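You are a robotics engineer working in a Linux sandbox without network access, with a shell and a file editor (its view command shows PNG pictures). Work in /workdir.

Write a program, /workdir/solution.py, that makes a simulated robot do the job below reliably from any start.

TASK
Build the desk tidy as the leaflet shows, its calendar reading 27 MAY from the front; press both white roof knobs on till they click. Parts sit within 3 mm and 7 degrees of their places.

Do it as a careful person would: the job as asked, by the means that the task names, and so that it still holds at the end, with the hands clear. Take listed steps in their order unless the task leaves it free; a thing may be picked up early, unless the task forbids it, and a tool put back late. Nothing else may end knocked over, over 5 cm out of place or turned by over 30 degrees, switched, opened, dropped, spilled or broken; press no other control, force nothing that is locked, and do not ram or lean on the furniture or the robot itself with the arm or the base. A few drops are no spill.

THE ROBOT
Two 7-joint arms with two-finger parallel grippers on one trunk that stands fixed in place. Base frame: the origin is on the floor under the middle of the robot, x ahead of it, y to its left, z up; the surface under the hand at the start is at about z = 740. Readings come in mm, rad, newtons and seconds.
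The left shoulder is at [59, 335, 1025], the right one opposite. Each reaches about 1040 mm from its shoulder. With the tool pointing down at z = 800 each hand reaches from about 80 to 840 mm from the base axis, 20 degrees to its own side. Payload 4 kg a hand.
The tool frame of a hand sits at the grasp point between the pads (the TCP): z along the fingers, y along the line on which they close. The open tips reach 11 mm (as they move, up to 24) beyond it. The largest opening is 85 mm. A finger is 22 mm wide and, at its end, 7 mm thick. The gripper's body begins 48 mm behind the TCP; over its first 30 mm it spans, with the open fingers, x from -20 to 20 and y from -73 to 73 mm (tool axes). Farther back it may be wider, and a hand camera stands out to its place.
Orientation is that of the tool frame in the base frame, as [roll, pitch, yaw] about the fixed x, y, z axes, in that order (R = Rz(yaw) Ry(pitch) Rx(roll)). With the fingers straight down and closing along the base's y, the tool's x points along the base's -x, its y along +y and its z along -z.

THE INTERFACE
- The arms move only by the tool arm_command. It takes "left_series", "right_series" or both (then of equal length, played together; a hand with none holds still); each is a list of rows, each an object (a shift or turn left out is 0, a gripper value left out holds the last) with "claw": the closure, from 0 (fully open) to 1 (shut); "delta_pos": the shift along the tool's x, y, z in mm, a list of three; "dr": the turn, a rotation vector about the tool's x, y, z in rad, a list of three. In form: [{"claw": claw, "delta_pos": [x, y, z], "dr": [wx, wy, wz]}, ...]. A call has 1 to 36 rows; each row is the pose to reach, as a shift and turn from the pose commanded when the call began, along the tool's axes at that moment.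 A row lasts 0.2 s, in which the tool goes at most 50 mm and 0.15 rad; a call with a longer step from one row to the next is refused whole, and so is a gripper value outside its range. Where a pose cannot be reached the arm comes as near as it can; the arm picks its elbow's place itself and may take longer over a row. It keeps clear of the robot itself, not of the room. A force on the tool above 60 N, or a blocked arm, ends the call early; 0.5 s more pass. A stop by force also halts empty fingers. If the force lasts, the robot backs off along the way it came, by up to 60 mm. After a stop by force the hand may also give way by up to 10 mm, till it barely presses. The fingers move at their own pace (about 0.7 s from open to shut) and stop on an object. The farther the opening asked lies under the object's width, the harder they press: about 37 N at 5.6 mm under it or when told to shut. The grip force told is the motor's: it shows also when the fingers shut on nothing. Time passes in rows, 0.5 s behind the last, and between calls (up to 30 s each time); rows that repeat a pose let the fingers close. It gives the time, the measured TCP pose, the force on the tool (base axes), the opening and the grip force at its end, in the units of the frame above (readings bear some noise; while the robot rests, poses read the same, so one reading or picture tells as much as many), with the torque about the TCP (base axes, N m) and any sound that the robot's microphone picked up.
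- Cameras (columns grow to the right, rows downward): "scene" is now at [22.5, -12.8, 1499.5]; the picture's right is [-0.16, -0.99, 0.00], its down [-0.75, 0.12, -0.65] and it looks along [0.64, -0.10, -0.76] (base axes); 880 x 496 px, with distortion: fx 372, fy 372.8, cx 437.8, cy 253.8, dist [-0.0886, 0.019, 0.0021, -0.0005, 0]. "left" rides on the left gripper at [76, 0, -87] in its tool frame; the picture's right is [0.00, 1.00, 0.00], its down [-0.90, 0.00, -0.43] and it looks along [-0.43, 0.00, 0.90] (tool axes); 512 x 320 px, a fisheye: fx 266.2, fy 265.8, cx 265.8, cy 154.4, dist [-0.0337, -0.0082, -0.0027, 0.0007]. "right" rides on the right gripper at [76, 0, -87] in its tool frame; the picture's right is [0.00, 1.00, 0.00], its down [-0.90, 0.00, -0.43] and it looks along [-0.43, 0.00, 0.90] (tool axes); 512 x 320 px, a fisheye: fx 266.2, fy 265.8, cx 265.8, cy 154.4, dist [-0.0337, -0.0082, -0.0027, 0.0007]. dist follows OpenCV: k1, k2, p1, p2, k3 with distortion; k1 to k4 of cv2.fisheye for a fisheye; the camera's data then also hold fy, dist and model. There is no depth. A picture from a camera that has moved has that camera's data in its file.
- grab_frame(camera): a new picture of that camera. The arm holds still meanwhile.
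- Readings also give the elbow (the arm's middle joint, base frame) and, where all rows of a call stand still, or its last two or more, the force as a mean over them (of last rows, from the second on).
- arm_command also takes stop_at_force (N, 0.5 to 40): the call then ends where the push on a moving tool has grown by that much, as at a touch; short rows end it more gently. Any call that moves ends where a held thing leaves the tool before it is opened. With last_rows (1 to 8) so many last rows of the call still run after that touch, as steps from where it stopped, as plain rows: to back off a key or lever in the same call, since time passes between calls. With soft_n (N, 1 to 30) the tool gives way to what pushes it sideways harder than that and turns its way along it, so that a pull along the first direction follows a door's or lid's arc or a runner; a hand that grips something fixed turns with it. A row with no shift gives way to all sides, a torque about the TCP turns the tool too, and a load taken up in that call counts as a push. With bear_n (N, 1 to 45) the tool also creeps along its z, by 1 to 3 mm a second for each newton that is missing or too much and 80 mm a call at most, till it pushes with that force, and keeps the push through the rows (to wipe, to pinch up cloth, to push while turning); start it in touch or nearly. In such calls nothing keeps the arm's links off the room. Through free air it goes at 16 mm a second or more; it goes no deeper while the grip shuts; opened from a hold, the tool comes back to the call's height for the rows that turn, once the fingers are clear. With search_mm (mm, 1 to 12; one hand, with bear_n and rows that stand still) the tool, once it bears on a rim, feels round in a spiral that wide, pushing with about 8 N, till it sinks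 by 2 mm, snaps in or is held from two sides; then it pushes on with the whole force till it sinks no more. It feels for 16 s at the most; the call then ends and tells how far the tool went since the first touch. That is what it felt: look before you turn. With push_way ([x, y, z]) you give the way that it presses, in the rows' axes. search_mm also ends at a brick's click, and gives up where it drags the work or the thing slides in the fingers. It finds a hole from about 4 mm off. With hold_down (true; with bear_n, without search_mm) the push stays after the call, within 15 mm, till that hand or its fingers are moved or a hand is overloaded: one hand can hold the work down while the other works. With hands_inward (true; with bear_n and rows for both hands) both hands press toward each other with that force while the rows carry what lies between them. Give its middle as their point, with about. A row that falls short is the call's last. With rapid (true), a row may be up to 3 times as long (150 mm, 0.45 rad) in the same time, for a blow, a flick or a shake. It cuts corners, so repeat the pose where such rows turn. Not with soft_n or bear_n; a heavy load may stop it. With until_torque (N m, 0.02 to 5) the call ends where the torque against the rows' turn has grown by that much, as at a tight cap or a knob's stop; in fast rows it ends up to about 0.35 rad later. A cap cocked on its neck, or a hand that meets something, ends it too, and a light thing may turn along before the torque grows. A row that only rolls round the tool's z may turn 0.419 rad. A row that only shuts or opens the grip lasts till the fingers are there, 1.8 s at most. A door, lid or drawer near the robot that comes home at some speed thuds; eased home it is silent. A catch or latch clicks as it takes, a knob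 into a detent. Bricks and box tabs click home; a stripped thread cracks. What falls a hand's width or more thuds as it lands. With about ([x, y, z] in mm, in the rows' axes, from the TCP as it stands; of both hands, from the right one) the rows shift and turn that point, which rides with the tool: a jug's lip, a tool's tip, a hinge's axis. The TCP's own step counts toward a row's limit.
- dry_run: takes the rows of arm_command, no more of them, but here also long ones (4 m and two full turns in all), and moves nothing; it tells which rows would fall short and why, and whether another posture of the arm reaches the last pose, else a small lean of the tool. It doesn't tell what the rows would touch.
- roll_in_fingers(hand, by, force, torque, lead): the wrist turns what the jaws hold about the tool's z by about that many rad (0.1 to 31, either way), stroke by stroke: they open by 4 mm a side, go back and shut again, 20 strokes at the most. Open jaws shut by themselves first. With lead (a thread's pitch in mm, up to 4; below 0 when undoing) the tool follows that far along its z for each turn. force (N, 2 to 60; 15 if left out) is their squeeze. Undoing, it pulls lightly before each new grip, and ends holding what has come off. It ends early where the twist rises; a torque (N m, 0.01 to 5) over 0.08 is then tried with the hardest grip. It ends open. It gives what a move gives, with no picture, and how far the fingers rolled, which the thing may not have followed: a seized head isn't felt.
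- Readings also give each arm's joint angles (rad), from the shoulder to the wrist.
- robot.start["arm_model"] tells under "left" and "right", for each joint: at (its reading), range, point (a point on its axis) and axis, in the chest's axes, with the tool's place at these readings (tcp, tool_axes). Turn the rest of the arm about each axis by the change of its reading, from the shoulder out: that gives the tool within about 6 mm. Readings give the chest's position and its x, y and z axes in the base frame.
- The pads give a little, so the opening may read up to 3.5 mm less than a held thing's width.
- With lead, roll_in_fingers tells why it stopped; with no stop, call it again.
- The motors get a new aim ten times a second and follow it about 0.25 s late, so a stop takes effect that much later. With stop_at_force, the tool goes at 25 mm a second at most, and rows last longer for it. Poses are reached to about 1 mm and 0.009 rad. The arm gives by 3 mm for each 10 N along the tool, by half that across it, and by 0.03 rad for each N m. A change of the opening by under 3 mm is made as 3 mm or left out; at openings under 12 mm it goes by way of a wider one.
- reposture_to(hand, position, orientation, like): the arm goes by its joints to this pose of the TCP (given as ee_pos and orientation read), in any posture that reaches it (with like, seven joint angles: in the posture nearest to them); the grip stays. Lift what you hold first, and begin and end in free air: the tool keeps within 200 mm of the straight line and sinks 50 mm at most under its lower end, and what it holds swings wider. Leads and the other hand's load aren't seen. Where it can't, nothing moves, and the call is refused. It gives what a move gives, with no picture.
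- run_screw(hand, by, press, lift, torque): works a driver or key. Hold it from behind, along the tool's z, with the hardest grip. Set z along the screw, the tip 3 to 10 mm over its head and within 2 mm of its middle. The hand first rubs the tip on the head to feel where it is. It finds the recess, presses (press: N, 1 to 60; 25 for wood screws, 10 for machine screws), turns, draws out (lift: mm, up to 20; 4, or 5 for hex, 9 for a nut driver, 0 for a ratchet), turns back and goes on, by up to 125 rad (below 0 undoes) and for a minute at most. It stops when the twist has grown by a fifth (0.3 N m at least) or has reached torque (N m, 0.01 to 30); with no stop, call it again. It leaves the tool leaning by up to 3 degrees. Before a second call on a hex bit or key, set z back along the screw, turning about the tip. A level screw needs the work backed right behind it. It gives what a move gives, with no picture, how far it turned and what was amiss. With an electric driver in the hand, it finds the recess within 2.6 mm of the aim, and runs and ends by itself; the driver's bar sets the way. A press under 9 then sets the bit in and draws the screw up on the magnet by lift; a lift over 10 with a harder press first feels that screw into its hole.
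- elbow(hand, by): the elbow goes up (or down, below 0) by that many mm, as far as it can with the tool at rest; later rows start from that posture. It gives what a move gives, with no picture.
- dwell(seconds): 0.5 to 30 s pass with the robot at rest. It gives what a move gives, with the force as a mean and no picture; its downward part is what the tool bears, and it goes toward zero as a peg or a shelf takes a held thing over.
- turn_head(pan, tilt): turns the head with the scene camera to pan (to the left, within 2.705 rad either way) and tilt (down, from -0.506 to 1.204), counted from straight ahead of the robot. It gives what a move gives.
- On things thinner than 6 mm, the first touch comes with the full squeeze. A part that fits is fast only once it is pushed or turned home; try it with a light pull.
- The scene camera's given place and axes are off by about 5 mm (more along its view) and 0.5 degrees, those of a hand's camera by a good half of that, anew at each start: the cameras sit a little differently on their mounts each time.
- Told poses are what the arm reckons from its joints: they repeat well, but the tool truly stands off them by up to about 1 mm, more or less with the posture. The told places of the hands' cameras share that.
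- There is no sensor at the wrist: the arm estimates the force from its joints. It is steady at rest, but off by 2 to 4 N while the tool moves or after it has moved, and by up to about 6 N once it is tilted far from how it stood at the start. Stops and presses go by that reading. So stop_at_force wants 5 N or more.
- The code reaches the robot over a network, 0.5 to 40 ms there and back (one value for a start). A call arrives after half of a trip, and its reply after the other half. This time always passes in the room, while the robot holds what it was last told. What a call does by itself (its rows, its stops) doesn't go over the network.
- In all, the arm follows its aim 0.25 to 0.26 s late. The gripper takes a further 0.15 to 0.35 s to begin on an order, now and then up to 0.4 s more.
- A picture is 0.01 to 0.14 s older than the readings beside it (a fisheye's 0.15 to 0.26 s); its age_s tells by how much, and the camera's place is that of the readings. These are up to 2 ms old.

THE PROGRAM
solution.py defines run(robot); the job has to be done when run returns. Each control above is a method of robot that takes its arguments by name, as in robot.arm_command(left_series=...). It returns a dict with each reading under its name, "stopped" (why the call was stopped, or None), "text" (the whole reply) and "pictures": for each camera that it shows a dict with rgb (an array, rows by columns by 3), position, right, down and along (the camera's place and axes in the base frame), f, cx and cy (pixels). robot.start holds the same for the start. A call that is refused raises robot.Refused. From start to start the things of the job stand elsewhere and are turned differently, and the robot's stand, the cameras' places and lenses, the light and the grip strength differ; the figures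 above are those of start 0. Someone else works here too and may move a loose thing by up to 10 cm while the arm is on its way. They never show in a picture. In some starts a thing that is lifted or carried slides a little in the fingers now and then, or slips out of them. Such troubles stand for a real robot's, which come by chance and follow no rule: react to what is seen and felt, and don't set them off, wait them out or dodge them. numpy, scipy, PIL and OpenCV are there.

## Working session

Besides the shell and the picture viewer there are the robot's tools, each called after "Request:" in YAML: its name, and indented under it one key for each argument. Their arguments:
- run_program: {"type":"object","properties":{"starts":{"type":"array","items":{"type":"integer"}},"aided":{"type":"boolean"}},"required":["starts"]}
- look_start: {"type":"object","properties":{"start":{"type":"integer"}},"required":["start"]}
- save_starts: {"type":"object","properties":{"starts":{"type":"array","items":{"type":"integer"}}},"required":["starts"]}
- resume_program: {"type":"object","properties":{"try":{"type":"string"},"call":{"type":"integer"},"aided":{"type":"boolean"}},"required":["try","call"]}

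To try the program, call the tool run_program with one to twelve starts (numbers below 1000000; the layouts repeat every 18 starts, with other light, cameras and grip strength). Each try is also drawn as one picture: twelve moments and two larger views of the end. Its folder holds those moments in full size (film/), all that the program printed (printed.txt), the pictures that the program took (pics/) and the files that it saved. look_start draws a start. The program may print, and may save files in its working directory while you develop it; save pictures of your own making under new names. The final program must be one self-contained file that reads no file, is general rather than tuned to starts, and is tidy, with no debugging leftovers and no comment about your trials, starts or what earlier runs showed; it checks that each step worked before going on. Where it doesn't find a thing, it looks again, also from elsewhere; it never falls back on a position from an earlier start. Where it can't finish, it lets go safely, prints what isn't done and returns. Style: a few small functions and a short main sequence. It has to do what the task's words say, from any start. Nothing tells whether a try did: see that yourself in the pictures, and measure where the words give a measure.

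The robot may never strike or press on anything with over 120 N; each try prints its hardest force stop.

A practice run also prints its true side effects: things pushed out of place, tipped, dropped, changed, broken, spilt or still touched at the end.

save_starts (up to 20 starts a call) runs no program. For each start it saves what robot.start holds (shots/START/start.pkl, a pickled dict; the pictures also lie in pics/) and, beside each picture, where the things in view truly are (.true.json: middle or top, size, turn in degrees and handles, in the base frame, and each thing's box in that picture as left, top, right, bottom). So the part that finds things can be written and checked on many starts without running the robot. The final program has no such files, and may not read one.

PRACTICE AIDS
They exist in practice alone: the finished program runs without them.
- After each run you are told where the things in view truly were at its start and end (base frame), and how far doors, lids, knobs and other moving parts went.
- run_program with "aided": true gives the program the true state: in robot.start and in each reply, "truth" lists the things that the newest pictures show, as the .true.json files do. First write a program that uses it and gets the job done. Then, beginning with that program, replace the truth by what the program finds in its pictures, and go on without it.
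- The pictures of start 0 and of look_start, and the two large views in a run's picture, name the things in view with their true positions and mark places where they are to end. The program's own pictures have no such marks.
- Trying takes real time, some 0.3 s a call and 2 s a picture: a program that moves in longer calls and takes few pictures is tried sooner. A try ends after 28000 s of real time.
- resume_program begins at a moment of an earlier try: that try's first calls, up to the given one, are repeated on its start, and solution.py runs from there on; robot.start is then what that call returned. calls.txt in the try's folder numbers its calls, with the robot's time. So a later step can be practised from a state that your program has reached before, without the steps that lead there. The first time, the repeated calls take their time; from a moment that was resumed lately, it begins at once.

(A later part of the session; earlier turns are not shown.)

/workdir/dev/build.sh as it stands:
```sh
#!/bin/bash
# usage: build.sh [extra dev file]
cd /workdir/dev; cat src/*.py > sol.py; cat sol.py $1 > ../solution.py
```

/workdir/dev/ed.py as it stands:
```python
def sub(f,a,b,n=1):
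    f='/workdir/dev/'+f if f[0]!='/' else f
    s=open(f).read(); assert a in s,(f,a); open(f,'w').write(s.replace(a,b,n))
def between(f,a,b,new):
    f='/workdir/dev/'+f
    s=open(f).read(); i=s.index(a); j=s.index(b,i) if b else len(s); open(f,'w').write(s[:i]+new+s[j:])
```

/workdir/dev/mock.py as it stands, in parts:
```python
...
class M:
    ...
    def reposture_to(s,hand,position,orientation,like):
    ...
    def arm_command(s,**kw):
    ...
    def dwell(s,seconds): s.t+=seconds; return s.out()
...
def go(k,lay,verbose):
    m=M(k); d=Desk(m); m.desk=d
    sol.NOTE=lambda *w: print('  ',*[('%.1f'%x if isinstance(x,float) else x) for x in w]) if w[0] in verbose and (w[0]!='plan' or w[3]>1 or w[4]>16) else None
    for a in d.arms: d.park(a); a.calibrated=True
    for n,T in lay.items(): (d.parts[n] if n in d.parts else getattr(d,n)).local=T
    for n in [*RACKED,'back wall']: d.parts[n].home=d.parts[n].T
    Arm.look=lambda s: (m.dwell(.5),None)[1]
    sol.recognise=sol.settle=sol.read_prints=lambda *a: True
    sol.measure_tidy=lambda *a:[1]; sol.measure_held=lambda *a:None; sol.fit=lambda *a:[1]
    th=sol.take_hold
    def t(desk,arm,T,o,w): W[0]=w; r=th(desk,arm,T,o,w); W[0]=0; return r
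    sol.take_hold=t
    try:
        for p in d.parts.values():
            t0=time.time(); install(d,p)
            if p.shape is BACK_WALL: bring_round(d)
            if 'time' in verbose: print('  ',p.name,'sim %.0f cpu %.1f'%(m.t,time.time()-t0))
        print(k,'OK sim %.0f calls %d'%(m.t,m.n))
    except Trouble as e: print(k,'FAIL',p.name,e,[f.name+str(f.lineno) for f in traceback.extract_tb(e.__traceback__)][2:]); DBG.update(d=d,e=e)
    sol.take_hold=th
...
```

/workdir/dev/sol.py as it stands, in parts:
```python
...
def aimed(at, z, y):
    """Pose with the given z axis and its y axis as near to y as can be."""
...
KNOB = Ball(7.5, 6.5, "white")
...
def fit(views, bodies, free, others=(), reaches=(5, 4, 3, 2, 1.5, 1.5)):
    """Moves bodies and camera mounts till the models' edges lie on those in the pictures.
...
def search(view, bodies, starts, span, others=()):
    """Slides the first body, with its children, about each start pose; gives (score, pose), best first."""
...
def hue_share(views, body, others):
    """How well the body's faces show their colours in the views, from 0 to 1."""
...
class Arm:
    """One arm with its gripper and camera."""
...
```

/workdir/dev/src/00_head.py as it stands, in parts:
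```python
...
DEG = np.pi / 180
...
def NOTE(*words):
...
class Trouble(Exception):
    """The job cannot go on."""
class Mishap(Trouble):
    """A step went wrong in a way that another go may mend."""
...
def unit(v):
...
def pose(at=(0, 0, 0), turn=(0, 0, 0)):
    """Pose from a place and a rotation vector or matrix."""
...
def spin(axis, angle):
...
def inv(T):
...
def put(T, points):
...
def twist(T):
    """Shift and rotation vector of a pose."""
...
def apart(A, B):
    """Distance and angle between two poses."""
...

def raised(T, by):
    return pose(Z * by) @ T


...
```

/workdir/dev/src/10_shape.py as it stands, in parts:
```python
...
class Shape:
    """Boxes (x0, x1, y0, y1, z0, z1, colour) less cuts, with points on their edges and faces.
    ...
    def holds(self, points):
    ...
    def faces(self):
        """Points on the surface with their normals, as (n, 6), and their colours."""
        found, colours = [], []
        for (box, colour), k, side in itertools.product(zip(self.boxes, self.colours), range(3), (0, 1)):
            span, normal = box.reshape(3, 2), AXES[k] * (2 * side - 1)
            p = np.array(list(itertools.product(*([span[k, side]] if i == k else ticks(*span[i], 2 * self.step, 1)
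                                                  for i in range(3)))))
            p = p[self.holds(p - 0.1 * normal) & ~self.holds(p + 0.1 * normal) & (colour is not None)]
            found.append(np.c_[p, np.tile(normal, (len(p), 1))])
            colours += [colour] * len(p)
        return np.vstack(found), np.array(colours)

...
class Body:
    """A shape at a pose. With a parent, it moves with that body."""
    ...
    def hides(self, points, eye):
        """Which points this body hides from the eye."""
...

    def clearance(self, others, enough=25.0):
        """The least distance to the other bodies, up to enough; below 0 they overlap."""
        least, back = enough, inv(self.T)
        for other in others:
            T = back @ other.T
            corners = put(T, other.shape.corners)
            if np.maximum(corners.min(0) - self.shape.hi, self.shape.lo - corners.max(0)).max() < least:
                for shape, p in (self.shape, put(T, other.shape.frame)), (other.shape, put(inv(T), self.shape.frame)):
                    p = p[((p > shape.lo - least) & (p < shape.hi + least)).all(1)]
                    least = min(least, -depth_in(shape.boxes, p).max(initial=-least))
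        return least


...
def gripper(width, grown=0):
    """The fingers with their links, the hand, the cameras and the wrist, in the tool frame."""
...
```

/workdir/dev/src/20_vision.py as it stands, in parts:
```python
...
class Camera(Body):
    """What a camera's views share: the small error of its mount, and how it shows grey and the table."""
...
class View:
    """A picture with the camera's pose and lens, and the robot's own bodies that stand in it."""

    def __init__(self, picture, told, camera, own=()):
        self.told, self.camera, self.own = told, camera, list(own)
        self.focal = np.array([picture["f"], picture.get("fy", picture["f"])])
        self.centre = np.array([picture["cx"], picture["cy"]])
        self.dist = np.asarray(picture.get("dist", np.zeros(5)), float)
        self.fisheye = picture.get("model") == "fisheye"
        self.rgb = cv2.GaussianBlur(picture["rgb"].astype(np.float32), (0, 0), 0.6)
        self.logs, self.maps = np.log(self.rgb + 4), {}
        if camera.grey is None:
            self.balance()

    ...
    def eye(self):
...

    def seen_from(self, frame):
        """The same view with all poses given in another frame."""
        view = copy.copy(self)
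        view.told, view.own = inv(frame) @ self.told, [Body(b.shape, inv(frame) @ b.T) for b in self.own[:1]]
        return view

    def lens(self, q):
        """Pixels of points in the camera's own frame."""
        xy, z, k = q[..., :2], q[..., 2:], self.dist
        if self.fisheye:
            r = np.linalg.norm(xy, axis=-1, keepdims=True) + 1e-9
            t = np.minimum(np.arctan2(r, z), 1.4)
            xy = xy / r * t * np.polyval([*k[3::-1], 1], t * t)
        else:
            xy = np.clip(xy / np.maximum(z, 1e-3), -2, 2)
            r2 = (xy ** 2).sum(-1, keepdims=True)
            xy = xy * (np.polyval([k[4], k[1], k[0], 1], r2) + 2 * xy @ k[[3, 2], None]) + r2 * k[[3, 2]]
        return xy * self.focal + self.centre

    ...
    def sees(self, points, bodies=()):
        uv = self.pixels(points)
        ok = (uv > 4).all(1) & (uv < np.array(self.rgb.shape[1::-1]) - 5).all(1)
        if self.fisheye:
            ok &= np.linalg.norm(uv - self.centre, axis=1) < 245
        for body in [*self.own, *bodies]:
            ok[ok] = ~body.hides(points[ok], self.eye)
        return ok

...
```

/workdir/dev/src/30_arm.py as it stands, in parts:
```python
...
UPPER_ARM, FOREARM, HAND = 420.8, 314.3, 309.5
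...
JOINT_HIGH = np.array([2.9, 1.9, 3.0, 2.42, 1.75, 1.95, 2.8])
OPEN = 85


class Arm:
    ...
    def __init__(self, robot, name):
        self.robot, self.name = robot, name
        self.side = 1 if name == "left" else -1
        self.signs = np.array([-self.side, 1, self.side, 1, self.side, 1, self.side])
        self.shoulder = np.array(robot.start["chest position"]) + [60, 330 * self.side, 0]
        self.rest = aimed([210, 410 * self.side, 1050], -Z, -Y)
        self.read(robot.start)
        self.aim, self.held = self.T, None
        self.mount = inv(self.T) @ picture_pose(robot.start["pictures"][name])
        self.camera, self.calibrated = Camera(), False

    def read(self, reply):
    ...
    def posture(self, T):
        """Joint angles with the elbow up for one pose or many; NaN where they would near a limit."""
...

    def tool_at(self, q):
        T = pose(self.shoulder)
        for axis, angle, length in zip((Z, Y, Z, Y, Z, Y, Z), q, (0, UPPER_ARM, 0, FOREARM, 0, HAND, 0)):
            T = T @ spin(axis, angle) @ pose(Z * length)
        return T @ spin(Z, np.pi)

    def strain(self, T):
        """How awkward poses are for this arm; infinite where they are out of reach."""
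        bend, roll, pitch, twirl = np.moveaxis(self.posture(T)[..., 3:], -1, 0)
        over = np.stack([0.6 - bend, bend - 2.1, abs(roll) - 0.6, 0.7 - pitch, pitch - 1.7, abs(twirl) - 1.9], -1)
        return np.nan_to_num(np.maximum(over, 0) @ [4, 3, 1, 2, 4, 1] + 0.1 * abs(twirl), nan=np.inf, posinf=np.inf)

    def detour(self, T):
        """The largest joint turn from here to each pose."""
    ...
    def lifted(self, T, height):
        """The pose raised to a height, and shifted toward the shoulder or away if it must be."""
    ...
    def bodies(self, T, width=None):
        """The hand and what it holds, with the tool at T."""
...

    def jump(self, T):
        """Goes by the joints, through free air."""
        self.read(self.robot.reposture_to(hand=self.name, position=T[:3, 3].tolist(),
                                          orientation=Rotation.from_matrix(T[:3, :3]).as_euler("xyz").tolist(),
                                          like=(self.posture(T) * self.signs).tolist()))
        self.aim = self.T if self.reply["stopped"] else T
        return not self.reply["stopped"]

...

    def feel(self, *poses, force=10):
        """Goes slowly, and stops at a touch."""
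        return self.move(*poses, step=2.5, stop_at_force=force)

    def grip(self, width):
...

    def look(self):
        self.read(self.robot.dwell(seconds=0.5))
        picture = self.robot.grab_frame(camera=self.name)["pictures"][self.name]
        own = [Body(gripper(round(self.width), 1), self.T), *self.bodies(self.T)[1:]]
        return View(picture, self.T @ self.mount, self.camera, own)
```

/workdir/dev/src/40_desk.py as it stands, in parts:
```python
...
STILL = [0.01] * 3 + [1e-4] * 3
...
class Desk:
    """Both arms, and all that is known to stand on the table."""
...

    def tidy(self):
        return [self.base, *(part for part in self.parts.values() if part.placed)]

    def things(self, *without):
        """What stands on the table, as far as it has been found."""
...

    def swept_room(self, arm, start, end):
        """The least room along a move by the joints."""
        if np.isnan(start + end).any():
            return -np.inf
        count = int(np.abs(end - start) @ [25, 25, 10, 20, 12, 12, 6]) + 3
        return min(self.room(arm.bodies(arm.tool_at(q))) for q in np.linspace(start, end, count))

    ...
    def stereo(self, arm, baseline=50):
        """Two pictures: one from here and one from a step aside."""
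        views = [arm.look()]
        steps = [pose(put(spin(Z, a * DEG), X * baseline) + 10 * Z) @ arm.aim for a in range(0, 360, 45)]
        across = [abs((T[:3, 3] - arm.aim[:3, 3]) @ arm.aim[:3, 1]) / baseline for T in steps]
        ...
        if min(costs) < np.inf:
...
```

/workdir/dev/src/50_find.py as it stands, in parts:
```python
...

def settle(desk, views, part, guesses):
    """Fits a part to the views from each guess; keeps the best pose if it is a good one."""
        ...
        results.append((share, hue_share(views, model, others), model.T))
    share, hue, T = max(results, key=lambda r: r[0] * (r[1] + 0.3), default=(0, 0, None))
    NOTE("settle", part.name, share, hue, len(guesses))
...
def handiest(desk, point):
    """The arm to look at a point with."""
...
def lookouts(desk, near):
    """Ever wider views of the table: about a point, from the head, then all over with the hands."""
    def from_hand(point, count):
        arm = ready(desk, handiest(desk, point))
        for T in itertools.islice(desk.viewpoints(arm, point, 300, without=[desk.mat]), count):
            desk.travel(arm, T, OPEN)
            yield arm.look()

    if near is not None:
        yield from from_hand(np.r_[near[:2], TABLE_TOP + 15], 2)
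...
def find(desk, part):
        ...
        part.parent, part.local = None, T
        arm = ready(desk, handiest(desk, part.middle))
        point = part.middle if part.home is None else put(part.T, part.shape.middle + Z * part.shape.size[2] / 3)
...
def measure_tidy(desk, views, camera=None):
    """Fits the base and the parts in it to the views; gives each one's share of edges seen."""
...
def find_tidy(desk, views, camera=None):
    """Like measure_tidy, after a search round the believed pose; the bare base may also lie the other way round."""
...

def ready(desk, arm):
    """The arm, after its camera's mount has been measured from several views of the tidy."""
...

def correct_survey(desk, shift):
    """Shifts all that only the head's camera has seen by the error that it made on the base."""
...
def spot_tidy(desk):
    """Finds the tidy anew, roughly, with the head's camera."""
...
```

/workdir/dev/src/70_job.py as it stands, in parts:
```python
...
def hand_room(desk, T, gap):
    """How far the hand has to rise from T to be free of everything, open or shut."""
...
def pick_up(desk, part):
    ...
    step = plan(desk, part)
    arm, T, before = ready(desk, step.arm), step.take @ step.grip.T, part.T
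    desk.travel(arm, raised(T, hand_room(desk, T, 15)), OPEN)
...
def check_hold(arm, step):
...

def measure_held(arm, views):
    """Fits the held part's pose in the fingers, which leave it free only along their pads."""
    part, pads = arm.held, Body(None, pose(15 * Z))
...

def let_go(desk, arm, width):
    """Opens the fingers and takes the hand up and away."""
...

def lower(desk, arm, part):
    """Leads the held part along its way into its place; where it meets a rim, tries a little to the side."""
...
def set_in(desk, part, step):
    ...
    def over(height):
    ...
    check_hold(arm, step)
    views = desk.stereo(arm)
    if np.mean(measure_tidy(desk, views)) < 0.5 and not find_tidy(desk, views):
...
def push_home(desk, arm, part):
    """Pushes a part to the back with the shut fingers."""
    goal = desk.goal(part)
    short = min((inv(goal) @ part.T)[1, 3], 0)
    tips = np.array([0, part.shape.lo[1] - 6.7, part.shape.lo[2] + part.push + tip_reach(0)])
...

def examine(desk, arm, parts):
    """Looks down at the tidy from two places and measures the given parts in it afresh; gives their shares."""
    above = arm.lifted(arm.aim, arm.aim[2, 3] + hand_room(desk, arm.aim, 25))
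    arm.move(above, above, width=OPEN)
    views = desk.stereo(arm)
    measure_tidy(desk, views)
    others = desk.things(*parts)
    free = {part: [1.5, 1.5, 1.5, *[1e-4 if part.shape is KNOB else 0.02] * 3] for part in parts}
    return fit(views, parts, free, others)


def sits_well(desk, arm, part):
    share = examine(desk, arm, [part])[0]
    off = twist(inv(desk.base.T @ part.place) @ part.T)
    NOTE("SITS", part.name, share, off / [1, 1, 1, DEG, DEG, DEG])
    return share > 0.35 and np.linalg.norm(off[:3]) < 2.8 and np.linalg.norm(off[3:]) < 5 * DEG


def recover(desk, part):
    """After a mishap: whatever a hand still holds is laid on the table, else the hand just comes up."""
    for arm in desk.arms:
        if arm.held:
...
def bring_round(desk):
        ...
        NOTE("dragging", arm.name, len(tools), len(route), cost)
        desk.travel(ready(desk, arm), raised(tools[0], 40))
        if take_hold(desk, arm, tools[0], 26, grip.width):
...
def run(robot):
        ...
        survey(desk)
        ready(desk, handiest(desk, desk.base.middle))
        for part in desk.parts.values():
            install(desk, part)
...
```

```bash
cd /workdir/dev && cp -r src /tmp/src_v1 && python3 - <<'EOF'
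from ed import *
# faces: skip cut edges
sub('src/10_shape.py','''        """Points on the surface with their normals, as (n, 6), and their colours."""''','''        """Points on the broad faces with their normals, as (n, 6), and their colours."""''')
sub('src/10_shape.py','''            p = p[self.holds(p - 0.1 * normal) & ~self.holds(p + 0.1 * normal) & (colour is not None)]
''','''            broad = colour is not None and np.delete(np.ptp(span, axis=1), k).min() > 7
            p = p[self.holds(p - 0.1 * normal) & ~self.holds(p + 0.1 * normal) & broad]
''')
sub('src/10_shape.py','''    def clearance(self''','''    def exposure(self, eyes, others):
        """How much of this body's faces shows from each eye, as a share of the most that does."""
        faces = self.shape.faces[0][::1 + len(self.shape.faces[0]) // 200]
        points, normals = put(self.T, faces[:, :3]), faces[:, 3:] @ self.T[:3, :3].T
        near = [self, *(other for other in others if self.clearance([other], 150) < 150)]
        areas = np.array([np.maximum(normals @ unit(eye - self.middle), 0)
                          @ ~np.any([body.hides(points, eye) for body in near], axis=0) for eye in eyes])
        return areas / max(areas.max(), 1e-9)

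    def clearance(self''')
# arm
sub('src/30_arm.py','''OPEN = 85
''','''OPEN = 85
LINKS = [Shape([], blunt=[(-50, 50, -50, 50, -40, length + 40, None)]) for length in (UPPER_ARM, FOREARM)]
''')
between('src/30_arm.py','    def tool_at','    def strain','''    def chain(self, q):
        """The poses of the upper arm, the forearm and the tool at joint angles q."""
        upper = pose(self.shoulder) @ spin(Z, q[0]) @ spin(Y, q[1]) @ spin(Z, q[2])
        fore = upper @ pose(Z * UPPER_ARM, Y * q[3])
        return upper, fore, fore @ pose(Z * FOREARM, Z * q[4]) @ spin(Y, q[5]) @ pose(Z * HAND, Z * (q[6] + np.pi))

''')
between('src/30_arm.py','    def jump','    def feel','''    def limbs(self, q, width=None):
        """The whole arm at joint angles q."""
        *links, tool = self.chain(q)
        return [*map(Body, LINKS, links), *self.bodies(tool, width)]

    def jump(self, T, splits=3):
        """Goes by the joints, through free air; a way that the robot refuses is taken in halves."""
        q = self.posture(T)
        try:
            self.read(self.robot.reposture_to(hand=self.name, position=T[:3, 3].tolist(),
                                              orientation=Rotation.from_matrix(T[:3, :3]).as_euler("xyz").tolist(),
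                                              like=(q * self.signs).tolist()))
        except self.robot.Refused:
            if not splits:
                return self.move(T)
            return self.jump(self.chain((self.q + q) / 2)[2], splits - 1) and self.jump(T, splits - 1)
        self.aim = self.T if self.reply["stopped"] else T
        return not self.reply["stopped"]

    def move(self, *poses, step=30.0, width=None, **options):
        """Goes straight from pose to pose; returns whether the last one was reached without a stop."""
        path = [self.aim]
        for T in poses:
            distance, angle = apart(path[-1], T)
            path += between(path[-1], T, int(max(distance / step, angle / min(0.1, step / 80))) + 1)
        claw = {} if width is None else {"claw": float(np.clip(1 - width / OPEN, 0, 1))}
        for i in range(0, len(path) - 1, 36):
            leg = path[i:i + 37]
            shifts = [twist(inv(self.aim) @ T).tolist() for T in leg[1:]]
            rows = [{"delta_pos": d[:3], "dr": d[3:], **claw} for d in shifts]
            self.read(self.robot.arm_command(**{self.name + "_series": rows}, **options))
            if self.reply["stopped"]:
                line = [T for A, B in zip(leg, leg[1:]) for T in between(A, B, 20)]
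                self.aim = min(line, key=lambda T: np.linalg.norm(T[:3] - self.T[:3]))
                self.aim = self.aim if apart(self.aim, self.T)[0] < 3 else self.T
                return False
            self.aim = leg[-1]
        return True

''')
sub('src/00_head.py','''def raised(''','''def between(A, B, count):
    """So many even steps from pose A, the last one being B."""
    d = twist(inv(A) @ B)
    return [A @ pose(d[:3] * k / count, d[3:] * k / count) for k in range(1, count + 1)]


def raised(''')
sub('src/30_arm.py','''        self.camera, self.calibrated = Camera(), False
''','''        self.camera = Camera()
''')
# desk
sub('src/40_desk.py','''    def tidy(self):''','''    def other(self, arm):
        return self.arms[arm is self.arms[0]]

    def tidy(self):''')
between('src/40_desk.py','    def swept_room',None,'''    def arm_room(self, arm, q, width=None, enough=25.0):
        """The least room that an arm has at joint angles q; it keeps a wider berth of the other arm."""
        if np.isnan(q).any():
            return -np.inf
        limbs, other = arm.limbs(q, width), self.other(arm)
        if other.aim is not other.rest:
            others = other.limbs(other.q)
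            enough = min(limb.clearance(others, enough + 15) for limb in limbs) - 15
        return self.room(limbs[2:], enough=enough)

    def swept_room(self, arm, start, end):
        """The least room along a move by the joints."""
        count = int(np.nan_to_num(np.abs(end - start) @ [25, 25, 10, 20, 12, 12, 6])) + 3
        return min(self.arm_room(arm, q) for q in np.linspace(start, end, count))

    def travel(self, arm, T, width=None):
        """Takes the hand through free air to T, over whatever is in the way; an idle other arm makes way first."""
        if T is not arm.rest and not self.other(arm).held:
            self.park(self.other(arm))
        if width is not None and abs(arm.width - width) > 3:
            arm.grip(width)
        wanted, best = min(self.arm_room(arm, arm.q), self.arm_room(arm, arm.posture(T)), 22) - 4, (-np.inf, [])
        for height in (0, 860, 910, 960, 1010, 1070):
            route = [arm.lifted(U, height) for U in (arm.aim, T) if U[2, 3] < height] + [T]
            joints = [arm.q, *map(arm.posture, route)]
            room = min(self.swept_room(arm, *leg) for leg in zip(joints, joints[1:]))
            best = max(best, (room, route), key=lambda b: b[0])
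            if room >= wanted:
                break
        NOTE("travel", arm.name, len(best[1]), best[0], wanted) if best[0] < wanted else None
        if best[0] < min(wanted, 5) or not best[1]:
            raise Mishap(f"the {arm.name} arm has no free way")
        for U in best[1]:
            if not arm.jump(U):
                raise Mishap(f"the {arm.name} arm was stopped: {arm.reply['stopped']}")

    def park(self, arm):
        if arm.aim is not arm.rest:
            self.travel(arm, arm.rest)
            arm.aim = arm.rest

    def viewpoints(self, arm, body, distance, variety=1.0, keep_off=()):
        """Tool poses from which the hand's camera sees a body well, each as unlike those before it as is handy."""
        choices = np.array(list(itertools.product((1, 1.2, 1.45), range(0, 360, 30), (15, 33, 48, 62), range(0, 360, 20))))
        eyes = np.tile(np.eye(4), (len(choices), 1, 1))
        eyes[:, :3, :3] = Rotation.from_euler("ZYZ", choices[:, [3, 2, 1]] - [0, 180, 0], degrees=True).as_matrix()
        eyes[:, :3, 3] = body.middle - eyes[:, :3, 2] * distance * choices[:, :1]
        shown = np.resize(body.exposure(eyes[:72, :3, 3], [*self.things(body), *keep_off]), len(eyes))
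        tools = eyes @ inv(arm.mount)
        joints = arm.posture(tools)
        costs = (0.5 * arm.strain(tools) + 0.3 * arm.detour(tools) + 2 * (1 + tools[:, 2, 2])
                 + 4 * choices[:, 0] + abs(choices[:, 2] - 33) / 40 + 8 * (1 - np.minimum(shown, 0.8)) ** 2)
        costs[~(joints[:, 5] > 0.35) | (tools[:, 2, 2] > -0.5) | (shown < 0.1)] = np.inf
        novelty = np.full(len(tools), 1.7)
        while costs.min() < np.inf:
            i = np.argmin(costs - variety * novelty)
            T, costs[i] = tools[i], np.inf
            hand, = arm.bodies(T, OPEN)
            if hand.clearance(keep_off, 40) >= 40 and self.room([hand], enough=30) >= 30 and (
                    not keep_off or self.arm_room(arm, joints[i], OPEN) >= 25):
                yield T
                novelty = np.minimum(novelty, Rotation.from_matrix(T[:3, :3].T @ tools[:, :3, :3]).magnitude())

    def stereo(self, arm, baseline=50):
        """Two pictures: one from here and one from a step aside."""
        views = [self.look(arm)]
        steps = [pose(put(spin(Z, a * DEG), X * baseline) + 10 * Z) @ arm.aim for a in range(0, 360, 45)]
        across = [abs((T[:3, 3] - arm.aim[:3, 3]) @ arm.aim[:3, 1]) / baseline for T in steps]
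        costs = [arm.strain(T) - self.arm_room(arm, arm.posture(T)) / 2 - 3 * a for T, a in zip(steps, across)]
        if min(costs) < 0:
            arm.move(steps[np.argmin(costs)])
            views.append(self.look(arm))
        return views

    def look(self, arm):
        """A picture from a hand's camera."""
        other = self.other(arm)
        arm.read(self.robot.dwell(seconds=0.5))
        other.read(arm.reply)
        picture = self.robot.grab_frame(camera=arm.name)["pictures"][arm.name]
        hands = [Body(gripper(round(a.width), 1 if a is arm else 0.5), a.T) for a in (arm, other)]
        loads = [Body(a.held.shape, a.held.T) for a in self.arms if a.held]
        return View(picture, arm.T @ arm.mount, arm.camera, hands, loads)


''')
between('src/30_arm.py','\n    def look(self)',None,'\n\n')
# view
sub('src/20_vision.py','''and the robot's own bodies that stand in it."""

    def __init__(self, picture, told, camera, own=()):
        self.told, self.camera, self.own = told, camera, list(own)
''','''and the robot's hands and their loads that stand in it."""

    def __init__(self, picture, told, camera, hands=(), loads=()):
        self.told, self.camera, self.hands, self.loads = told, camera, hands, loads
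''')
between('src/20_vision.py','    def seen_from','    def lens','''    def seen_from(self, frame):
        """The same view with all poses given in another frame, for looking at the hands' loads."""
        view = copy.copy(self)
        view.told, view.loads = inv(frame) @ self.told, ()
        view.hands = [Body(hand.shape, inv(frame) @ hand.T) for hand in self.hands]
        return view

''')
sub('src/20_vision.py','[*self.own, *bodies]','[*self.hands, *self.loads, *bodies]')
# find
between('src/50_find.py','    def from_hand','    if near is not None','''    def from_hand(point, count):
        arm = handiest(desk, point)
        for T in itertools.islice(desk.viewpoints(arm, Body(KNOB, pose(point)), 300), count):
            desk.travel(arm, T, OPEN)
            yield desk.look(arm)

''')
between('src/50_find.py','        arm = ready(desk, handiest(desk, part.middle))','            views = desk.stereo','''        arm, views = handiest(desk, part.middle), []
        for place in itertools.islice(desk.viewpoints(arm, part, 160 + part.shape.size.max() / 2), 3):
            desk.travel(arm, place, OPEN)
''')
between('src/50_find.py','def ready(','def correct_survey','''def calibrate(desk, arm):
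    """Measures the base, and how a hand's camera sits on its mount, from several views."""
    for _ in range(3):
        views, places = [], itertools.islice(desk.viewpoints(arm, desk.base, 240, 4), 5)
        for T in sorted(places, key=lambda T: arm.posture(T)[6]):
            desk.travel(arm, T, OPEN)
            views.append(desk.look(arm))
        if len(views) > 2 and find_tidy(desk, views, arm.camera):
            return NOTE("mount", arm.name, len(views), twist(arm.camera.T) / [1, 1, 1, DEG, DEG, DEG])
        arm.camera.local = np.eye(4)
        spot_tidy(desk)
    raise Trouble("the base is not to be found")


''')
sub('src/70_job.py','''        ready(desk, handiest(desk, desk.base.middle))
''','''        rough = desk.base.middle
        for arm in desk.arms:
            calibrate(desk, arm)
        correct_survey(desk, (desk.base.middle - rough) * [1, 1, 0])
''')
sub('src/70_job.py','ready(desk, step.arm)','step.arm')
sub('src/70_job.py','ready(desk, arm)','arm')
s=open('src/70_job.py').read().replace('arm.look()','desk.look(arm)'); open('src/70_job.py','w').write(s)
EOF
grep -n "look(\|ready\|tool_at\|\.own" src/*.py
```

```text
src/40_desk.py:132:        views = [self.look(arm)]
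src/40_desk.py:138:            views.append(self.look(arm))
src/40_desk.py:141:    def look(self, arm):
src/50_find.py:143:            yield desk.look(arm)
src/50_find.py:217:            views.append(desk.look(arm))
src/70_job.py:29:    if not settle(desk, [desk.look(arm), *views], part, [part.T]):
src/70_job.py:71:    measure_held(arm, [desk.look(arm)])
src/70_job.py:121:    views.append(desk.look(arm))
```

```bash
cd /workdir/dev && python3 - <<'EOF'
from ed import *
sub('src/40_desk.py','''        if T is not arm.rest and not self.other(arm).held:
            self.park(self.other(arm))
''','''        if T is not arm.rest:
            self.make_way(arm)
''')
sub('src/40_desk.py','''    def viewpoints(''','''    def make_way(self, arm):
        if not self.other(arm).held:
            self.park(self.other(arm))

    def viewpoints(''')
sub('src/40_desk.py','''        choices = np.array(list(itertools.product((1, 1.2''','''        self.make_way(arm)
        other = self.other(arm)
        choices = np.array(list(itertools.product((1, 1.2''')
sub('src/40_desk.py','[*self.things(body), *keep_off])','[*self.things(body), other.bodies(other.T)[0]])')
between('src/40_desk.py','            hand, = arm.bodies(T, OPEN)','                yield T','''            if arm.bodies(T, OPEN)[0].clearance(keep_off, 35) >= 35 and self.arm_room(arm, joints[i], OPEN, 28) >= 28:
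''')
between('src/40_desk.py','        other = self.other(arm)\n        arm.read(self.robot.dwell','        loads =','''        arm.read(self.robot.dwell(seconds=0.5))
        self.other(arm).read(arm.reply)
        picture = self.robot.grab_frame(camera=arm.name)["pictures"][arm.name]
        hands = [Body(gripper(round(a.width), 1), a.T) for a in self.arms]
''')
between('src/50_find.py','def settle(','    share, hue, T = max','''def refine(views, shape, T, pivot, leeway, others=()):
    """Fits a shape to the views from pose T, moving it about a pivot; gives its share of edges, its hue and its pose."""
    pivot = Body(None, pivot)
    model = Body(shape, inv(pivot.T) @ T, pivot)
    leeway = leeway[:3] + [1e-4] * 3 if shape is KNOB else leeway
    fit(views, [model], {pivot: leeway}, others, (6, 5, 4, 3, 2, 2, 1.5, 1.5))
    shares = [fit([view], [model], {pivot: STILL}, others, (1.5,))[0] for view in views]
    return shares, hue_share(views, model, others), model.T


def settle(desk, views, part, guesses):
    """Fits a part to the views from each guess; keeps the best pose if it is a good one."""
    results = [refine(views, part.shape, T, pose(put(T, part.shape.middle)), [5, 5, 5, 0.04, 0.04, 0.1], desk.things(part))
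               for T in guesses]
    NOTE("shares", [np.round(r[0], 2) for r in results])
    results = [(min(shares), hue, T) for shares, hue, T in results]
''')
between('src/70_job.py','def measure_held','def let_go','''def measure_held(desk, arm, views):
    """Fits the held part's pose in the fingers, which leave it free only along their pads."""
    part, pads = arm.held, aimed(15 * Z, Y, Z)
    views = [view.seen_from(view.hands[desk.arms.index(arm)].T @ pads) for view in views]
    T = inv(pads) @ part.local
    starts = [spin(Z, a * DEG) @ T for a in ([0] if part.shape is KNOB else range(-24, 25, 4))]
    slid = search(views[0], [Body(part.shape)], starts, 14)[0][1]
    results = [refine(views, part.shape, U, np.eye(4), [2, 2, 0.3, 0.004, 0.004, 0.04]) for U in (T, slid)]
    shares, hue, U = results[np.mean(results[1][0]) > np.mean(results[0][0]) + 0.05]
    NOTE("held", np.round([r[0] for r in results], 2).ravel(), hue, twist(U @ inv(T)) / [1, 1, 1, DEG, DEG, DEG])
    part.local = pads @ U


def post_watcher(desk, arm, lowest):
    """Brings the other hand to where it sees the held part from the side, out of the way down to a tool pose."""
    part, watcher = Body(arm.held.shape, arm.held.T), desk.other(arm)
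    hands = [Body(gripper(OPEN), T) for T in (arm.T, *between(arm.T, lowest, 3))]
    for T in itertools.islice(desk.viewpoints(watcher, part, 210, keep_off=hands), 4):
        try:
            return desk.travel(watcher, T, OPEN)
        except Mishap as why:
            NOTE("watcher", why)
    desk.park(watcher)


def side_views(desk, arm):
    """The other hand's view of the tidy, if it is watching, brought into line with what this hand has measured."""
    watcher, tidy = desk.other(arm), desk.tidy()
    if watcher.aim is watcher.rest:
        return []
    view = desk.look(watcher)
    view.camera = copy.copy(watcher.camera)
    shares = fit([view], tidy, {view.camera: [1.5] * 3 + [0.004] * 3}, desk.things(*tidy))
    NOTE("side", np.round(shares, 2), put(view.told @ watcher.camera.T @ inv(view.T), desk.base.middle) - desk.base.middle)
    return [view]


''')
sub('src/70_job.py','measure_held(arm, [desk.look(arm)])','measure_held(desk, arm, [desk.look(arm)])')
between('src/70_job.py','    measure_held(arm, views)\n','    lower(desk, arm, part)','''    arm.move(over(mouth + 30), over(mouth + 12), step=15)
    post_watcher(desk, arm, over(0))
    for _ in range(3):
        check_hold(arm, step)
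        views.append(desk.look(arm))
        measure_tidy(desk, views[-3:])
        measure_held(desk, arm, side_views(desk, arm) + views[-1:])
        if np.dot(apart(arm.T, over(mouth + 12)), [1, 70]) < 3:
            break
        arm.move(over(mouth + 12), step=5)
''')
between('src/70_job.py','def examine','def recover','''def examine(desk, arm, parts):
    """Looks at the tidy from two places and measures the given parts in it afresh; gives their shares."""
    above = arm.lifted(arm.aim, arm.aim[2, 3] + hand_room(desk, arm.aim, 25))
    arm.move(above, above, width=OPEN)
    views = desk.stereo(arm) if desk.other(arm).aim is desk.other(arm).rest else [desk.look(arm)]
    measure_tidy(desk, views)
    views += side_views(desk, arm)
    free = {part: [1.5, 1.5, 1.5, *[1e-4 if part.shape is KNOB else 0.02] * 3] for part in parts}
    return fit(views, parts, free, desk.things(*parts))


def sits_well(desk, arm, part):
    share = examine(desk, arm, [part])[0]
    off = twist(inv(desk.base.T @ part.place) @ part.T)
    NOTE("SITS", part.name, share, off / [1, 1, 1, DEG, DEG, DEG])
    if part.shape.size[:2].min() < 12 and part.on is None:
        part.local = part.place
    return share > 0.35 and np.linalg.norm(off[:3]) < 2.8 and np.linalg.norm(off[3:]) < 5 * DEG


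''')
sub('src/70_job.py','''    for arm in desk.arms:
        desk.park(arm)''','''    for arm in sorted(desk.arms, key=lambda arm: arm.held is not None):
        desk.park(arm)''')
sub('mock.py','''    Arm.look=lambda s: (m.dwell(.5),None)[1]
''','''    Desk.look=lambda s,a: (m.dwell(.5),None)[1]
    def sv(desk,arm):
        w=desk.other(arm)
        if arm.held:
            if w.aim is w.rest: print('   NO WATCHER',arm.held.name)
            elif 'watch' in verbose:
                e=(w.T@w.mount)[:3,3]-arm.held.middle; print('   watch',arm.held.name,'d %.0f'%np.linalg.norm(e),'face %.2f'%abs(unit(e)@arm.T[:3,1]),'up %.2f'%unit(e)[2])
        return []
    sol.side_views=sv
''')
sub('mock.py',"d.park(a); a.calibrated=True","d.park(a)")
EOF
./build.sh tail.py; time python3 mock.py watch,watcher,travel,time 0 2>&1 | tail -60
```

```text
   watch back wall d 305 face 0.74 up 0.67
   back wall sim 91 cpu 6.3
   watch left tall wall d 305 face 0.71 up 0.47
   left tall wall sim 146 cpu 1.5
   watch right tall wall d 304 face 0.71 up 0.47
   right tall wall sim 197 cpu 1.2
   watch left end wall d 304 face 0.85 up 0.47
   left end wall sim 248 cpu 1.4
   watch right end wall d 304 face 0.85 up 0.47
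   right end wall sim 297 cpu 1.5
   watch left front panel d 304 face 0.73 up 0.47
   left front panel sim 347 cpu 1.3
   travel right 1 17.8 18
   watch right front panel d 304 face 0.73 up 0.47
   right front panel sim 396 cpu 2.1
   travel right 3 17.1 18
   watch left divider d 304 face 0.85 up 0.47
   left divider sim 447 cpu 2.1
   watch right divider d 304 face 0.85 up 0.47
   right divider sim 501 cpu 1.7
   travel left 1 6.1 18
   watch drawer d 305 face 0.67 up 0.67
   drawer sim 553 cpu 2.7
   travel left 1 14.6 18
   travel left 3 6.7 18
   watch shelf d 304 face 0.72 up 0.67
   shelf sim 617 cpu 3.1
   travel left 3 -21.9 -13.7
green bar: the left arm has no free way; trying again
   travel left 3 -21.9 -13.7
green bar: the left arm has no free way; trying again
   travel left 3 -21.9 -13.7
green bar: the left arm has no free way; trying again
   travel left 3 -21.9 -13.7
green bar: the left arm has no free way; trying again
   travel left 3 -21.9 -13.7
green bar: the left arm has no free way; trying again
   travel left 3 -21.9 -13.7
green bar: the left arm has no free way; trying again
   travel left 3 -21.9 -13.7
green bar: the left arm has no free way; trying again
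   travel left 3 -21.9 -13.7
green bar: the left arm has no free way; trying again
   travel left 3 -21.9 -13.7
green bar: the left arm has no free way; trying again
   travel left 3 -21.9 -13.7
green bar: the left arm has no free way; trying again
0 FAIL green bar the green bar would not go in its place []
real	0m31.251s
user	0m29.628s
sys	0m1.391s
```

```bash
cd /workdir/dev && python3 - <<'EOF'
from ed import *
sub('src/40_desk.py','''        for height in (0, 860, 910, 960, 1010, 1070):
            route = [arm.lifted(U, height) for U in (arm.aim, T) if U[2, 3] < height] + [T]
''','''        for back, height in itertools.product((0, 90), (0, 860, 910, 960, 1010, 1070)):
            ends = [pose(unit((arm.shoulder - U[:3, 3]) * [1, 1, 0]) * back * (U is not arm.rest)) @ U for U in (arm.aim, T)]
            route = [arm.lifted(U, max(height, U[2, 3])) for U in ends if back or U[2, 3] < height] + [T]
''')
sub('src/70_job.py','''    hands = [Body(gripper(OPEN), T) for T in (arm.T, *between(arm.T, lowest, 3))]
    for T in itertools.islice(desk.viewpoints(watcher, part, 210,''','''    hands = [Body(gripper(OPEN), T) for T in between(raised(arm.T, 100), lowest, 5)]
    for T in itertools.islice(desk.viewpoints(watcher, part, 235,''')
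sub('src/40_desk.py','(1, 1.2, 1.45)','(1, 1.15, 1.3, 1.5)')
sub('src/70_job.py','''    goal = desk.goal(part)
    short''','''    desk.make_way(arm)
    goal = desk.goal(part)
    short''')
EOF
./build.sh tail.py; time python3 mock.py watch,watcher,travel 0 2>&1 | tail -60
```

```text
   watch back wall d 306 face 0.68 up 0.67
   watch left tall wall d 306 face 0.71 up 0.47
   watch right tall wall d 306 face 0.71 up 0.47
   watch left end wall d 306 face 0.85 up 0.47
   watch right end wall d 306 face 0.85 up 0.47
   watch left front panel d 306 face 0.73 up 0.47
   travel right 1 17.8 18
   watch right front panel d 306 face 0.73 up 0.47
   travel right 3 17.6 18
   watch left divider d 306 face 0.85 up 0.47
   watch right divider d 306 face 0.85 up 0.47
   watch drawer d 306 face 0.61 up 0.47
   watch shelf d 270 face 0.88 up 0.47
   watch green bar d 306 face 0.88 up 0.47
   watch blue bar d 353 face 0.05 up 0.67
   watch white bar d 306 face 0.88 up 0.47
   travel left 3 16.4 18
   watch pink cube d 306 face 0.61 up 0.47
   travel left 3 14.7 18
   watch cream cube d 352 face 0.52 up 0.47
   watch roof d 306 face 0.86 up 0.47
   watch left knob d 353 face 0.09 up 0.47
   watch right knob d 353 face 0.61 up 0.47
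   watch flower d 306 face 0.73 up 0.47
0 OK sim 1146 calls 651
real	1m2.374s
user	0m55.595s
sys	0m1.141s
```

Request:
run_program:
  starts: [0,1,5]
  aided: true

```text
start 0: the program ran to its end; ended at 319 s after 186 calls; force stops 0; side effects: none; picture: runs/012_start0/film.png
truly, at the start (base frame, mm): desk tidy base middle [582.0, -36.0, 746.0], turned 154.0 degrees; tidy back wall middle [788.0, -48.0, 783.0], turned -88.0 degrees; tall inner wall middle [735.0, 291.0, 798.0], turned -78.0 degrees; tall inner wall middle [762.0, 167.0, 798.0], turned -78.0 degrees; end wall middle [716.0, 380.0, 783.0], turned -78.0 degrees; end wall middle [744.0, 251.0, 783.0], turned -78.0 degrees; front panel middle [632.0, 330.0, 779.0], turned 102.0 degrees; front panel middle [654.0, 232.0, 779.0], turned -78.0 degrees; pen divider middle [753.0, 208.0, 779.0], turned -78.0 degrees; pen divider middle [725.0, 337.0, 779.0], turned -78.0 degrees; little drawer middle [474.0, -411.0, 752.0], turned 178.0 degrees; calendar shelf middle [436.0, -309.0, 757.0], turned 172.0 degrees; green month bar middle [495.0, -209.0, 746.0], turned -139.0 degrees; blue month bar middle [776.0, -400.0, 752.0], turned -6.0 degrees; white month bar middle [749.0, -456.0, 752.0], turned -179.0 degrees; pink date cube middle [616.0, -178.0, 758.0], turned -104.0 degrees
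truly, at the end (base frame, mm): desk tidy base middle [582.0, -36.0, 746.0], turned 154.0 degrees; tidy back wall middle [788.0, -48.0, 783.0], turned -89.0 degrees; tall inner wall middle [735.0, 291.0, 798.0], turned -78.0 degrees; tall inner wall middle [762.0, 167.0, 798.0], turned -78.0 degrees; end wall middle [716.0, 380.0, 783.0], turned -78.0 degrees; end wall middle [744.0, 251.0, 783.0], turned -78.0 degrees; front panel middle [632.0, 330.0, 779.0], turned 102.0 degrees; front panel middle [654.0, 232.0, 779.0], turned -78.0 degrees; pen divider middle [753.0, 208.0, 779.0], turned -78.0 degrees; pen divider middle [725.0, 337.0, 779.0], turned -78.0 degrees; little drawer middle [474.0, -411.0, 752.0], turned 178.0 degrees; calendar shelf middle [436.0, -309.0, 757.0], turned 172.0 degrees; green month bar middle [495.0, -209.0, 746.0], turned -139.0 degrees; blue month bar middle [776.0, -400.0, 752.0], turned -6.0 degrees; white month bar middle [749.0, -456.0, 752.0], turned -179.0 degrees; pink date cube middle [616.0, -178.0, 758.0], turned -104.0 degrees
back wall: it slipped out of the fingers; trying again
Stopped: the back wall is not to be found
Not done: back wall, left tall wall, right tall wall, left end wall, right end wall, left front panel, right front panel, left divider, right divider, drawer, shelf, green bar, blue bar, white bar, pink cube, cream cube, roof, left knob, right knob, flower

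start 1: the program ran to its end; ended at 143 s after 61 calls; force stops 0; side effects: tidy back is still touched; picture: runs/012_start1/film.png
truly, at the start (base frame, mm): desk tidy base middle [472.0, -4.0, 746.0], turned 5.0 degrees; tidy back wall middle [668.0, -60.0, 783.0], turned -87.0 degrees; tall inner wall middle [601.0, 281.0, 798.0], turned -91.0 degrees; tall inner wall middle [599.0, 155.0, 798.0], turned -91.0 degrees; end wall middle [603.0, 372.0, 783.0], turned -91.0 degrees; end wall middle [601.0, 240.0, 783.0], turned -91.0 degrees; front panel middle [511.0, 343.0, 779.0], turned 89.0 degrees; front panel middle [509.0, 243.0, 779.0], turned -91.0 degrees; pen divider middle [600.0, 196.0, 779.0], turned -91.0 degrees; pen divider middle [602.0, 328.0, 779.0], turned -91.0 degrees; little drawer middle [752.0, -423.0, 756.0], turned -97.0 degrees; calendar shelf middle [323.0, -364.0, 757.0], turned -10.0 degrees; green month bar middle [544.0, -146.0, 746.0], turned 51.0 degrees; blue month bar middle [439.0, -180.0, 746.0], turned -75.0 degrees; white month bar middle [859.0, -222.0, 746.0], turned 101.0 degrees; pink date cube middle [655.0, -575.0, 758.0], turned -48.0 degrees
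truly, at the end (base frame, mm): desk tidy base middle [472.0, -4.0, 746.0], turned 5.0 degrees; tidy back wall middle [469.0, 21.0, 808.0], turned -174.0 degrees; tall inner wall middle [601.0, 281.0, 798.0], turned -91.0 degrees; tall inner wall middle [599.0, 155.0, 798.0], turned -91.0 degrees; end wall middle [603.0, 372.0, 783.0], turned -91.0 degrees; end wall middle [601.0, 240.0, 783.0], turned -91.0 degrees; front panel middle [511.0, 343.0, 779.0], turned 89.0 degrees; front panel middle [509.0, 243.0, 779.0], turned -91.0 degrees; pen divider middle [600.0, 196.0, 779.0], turned -91.0 degrees; pen divider middle [602.0, 328.0, 779.0], turned -91.0 degrees; little drawer middle [752.0, -423.0, 756.0], turned -97.0 degrees; calendar shelf middle [323.0, -364.0, 757.0], turned -10.0 degrees; green month bar middle [544.0, -146.0, 746.0], turned 51.0 degrees; blue month bar middle [439.0, -180.0, 746.0], turned -75.0 degrees; white month bar middle [859.0, -222.0, 746.0], turned 101.0 degrees; pink date cube middle [655.0, -575.0, 758.0], turned -48.0 degrees
^^^^^^^^^^^^^
  File "solution.py", line 1453, in measure_held
    shares, hue, U = results[np.mean(results[1][0]) > np.mean(results[0][0]) + 0.05]
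                     ~~~~~~~^^^^^^^^^^^^^^^^^^^^^^^^^^^^^^^^^^^^^^^^^^^^^^^^^^^^^^^^
TypeError: list indices must be integers or slices, not numpy.bool

start 5: the program ran to its end; ended at 150 s after 65 calls; force stops 0; side effects: tidy back is still touched; picture: runs/012_start5/film.png
truly, at the start (base frame, mm): desk tidy base middle [540.0, -95.0, 746.0], turned -130.0 degrees; tidy back wall middle [740.0, -86.0, 783.0], turned -88.0 degrees; tall inner wall middle [695.0, 256.0, 798.0], turned -81.0 degrees; tall inner wall middle [715.0, 131.0, 798.0], turned -81.0 degrees; end wall middle [680.0, 345.0, 783.0], turned -81.0 degrees; end wall middle [701.0, 215.0, 783.0], turned -81.0 degrees; front panel middle [594.0, 300.0, 779.0], turned 99.0 degrees; front panel middle [610.0, 201.0, 779.0], turned -81.0 degrees; pen divider middle [709.0, 171.0, 779.0], turned -81.0 degrees; pen divider middle [687.0, 302.0, 779.0], turned -81.0 degrees; little drawer middle [544.0, -582.0, 752.0], turned -173.0 degrees; calendar shelf middle [667.0, -615.0, 757.0], turned 6.0 degrees; green month bar middle [341.0, -507.0, 746.0], turned -85.0 degrees; blue month bar middle [872.0, -293.0, 746.0], turned 180.0 degrees; white month bar middle [870.0, -524.0, 746.0], turned -17.0 degrees; pink date cube middle [409.0, -395.0, 758.0], turned -95.0 degrees
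truly, at the end (base frame, mm): desk tidy base middle [540.0, -95.0, 746.0], turned -130.0 degrees; tidy back wall middle [559.0, -111.0, 808.0], turned 50.0 degrees; tall inner wall middle [695.0, 256.0, 798.0], turned -81.0 degrees; tall inner wall middle [715.0, 131.0, 798.0], turned -81.0 degrees; end wall middle [701.0, 215.0, 783.0], turned -81.0 degrees; front panel middle [594.0, 300.0, 779.0], turned 99.0 degrees; front panel middle [610.0, 201.0, 779.0], turned -81.0 degrees; pen divider middle [709.0, 171.0, 779.0], turned -81.0 degrees; pen divider middle [687.0, 302.0, 779.0], turned -81.0 degrees; little drawer middle [544.0, -582.0, 752.0], turned -173.0 degrees; calendar shelf middle [667.0, -615.0, 757.0], turned 6.0 degrees; green month bar middle [341.0, -507.0, 746.0], turned -85.0 degrees; blue month bar middle [872.0, -293.0, 746.0], turned 180.0 degrees; white month bar middle [870.0, -524.0, 746.0], turned -17.0 degrees; pink date cube middle [409.0, -395.0, 758.0], turned -95.0 degrees; cream date cube middle [563.0, -495.0, 764.0], turned -90.0 degrees
^^^^^^^^^^^^^
  File "solution.py", line 1453, in measure_held
    shares, hue, U = results[np.mean(results[1][0]) > np.mean(results[0][0]) + 0.05]
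                     ~~~~~~~^^^^^^^^^^^^^^^^^^^^^^^^^^^^^^^^^^^^^^^^^^^^^^^^^^^^^^^^
TypeError: list indices must be integers or slices, not numpy.bool
```

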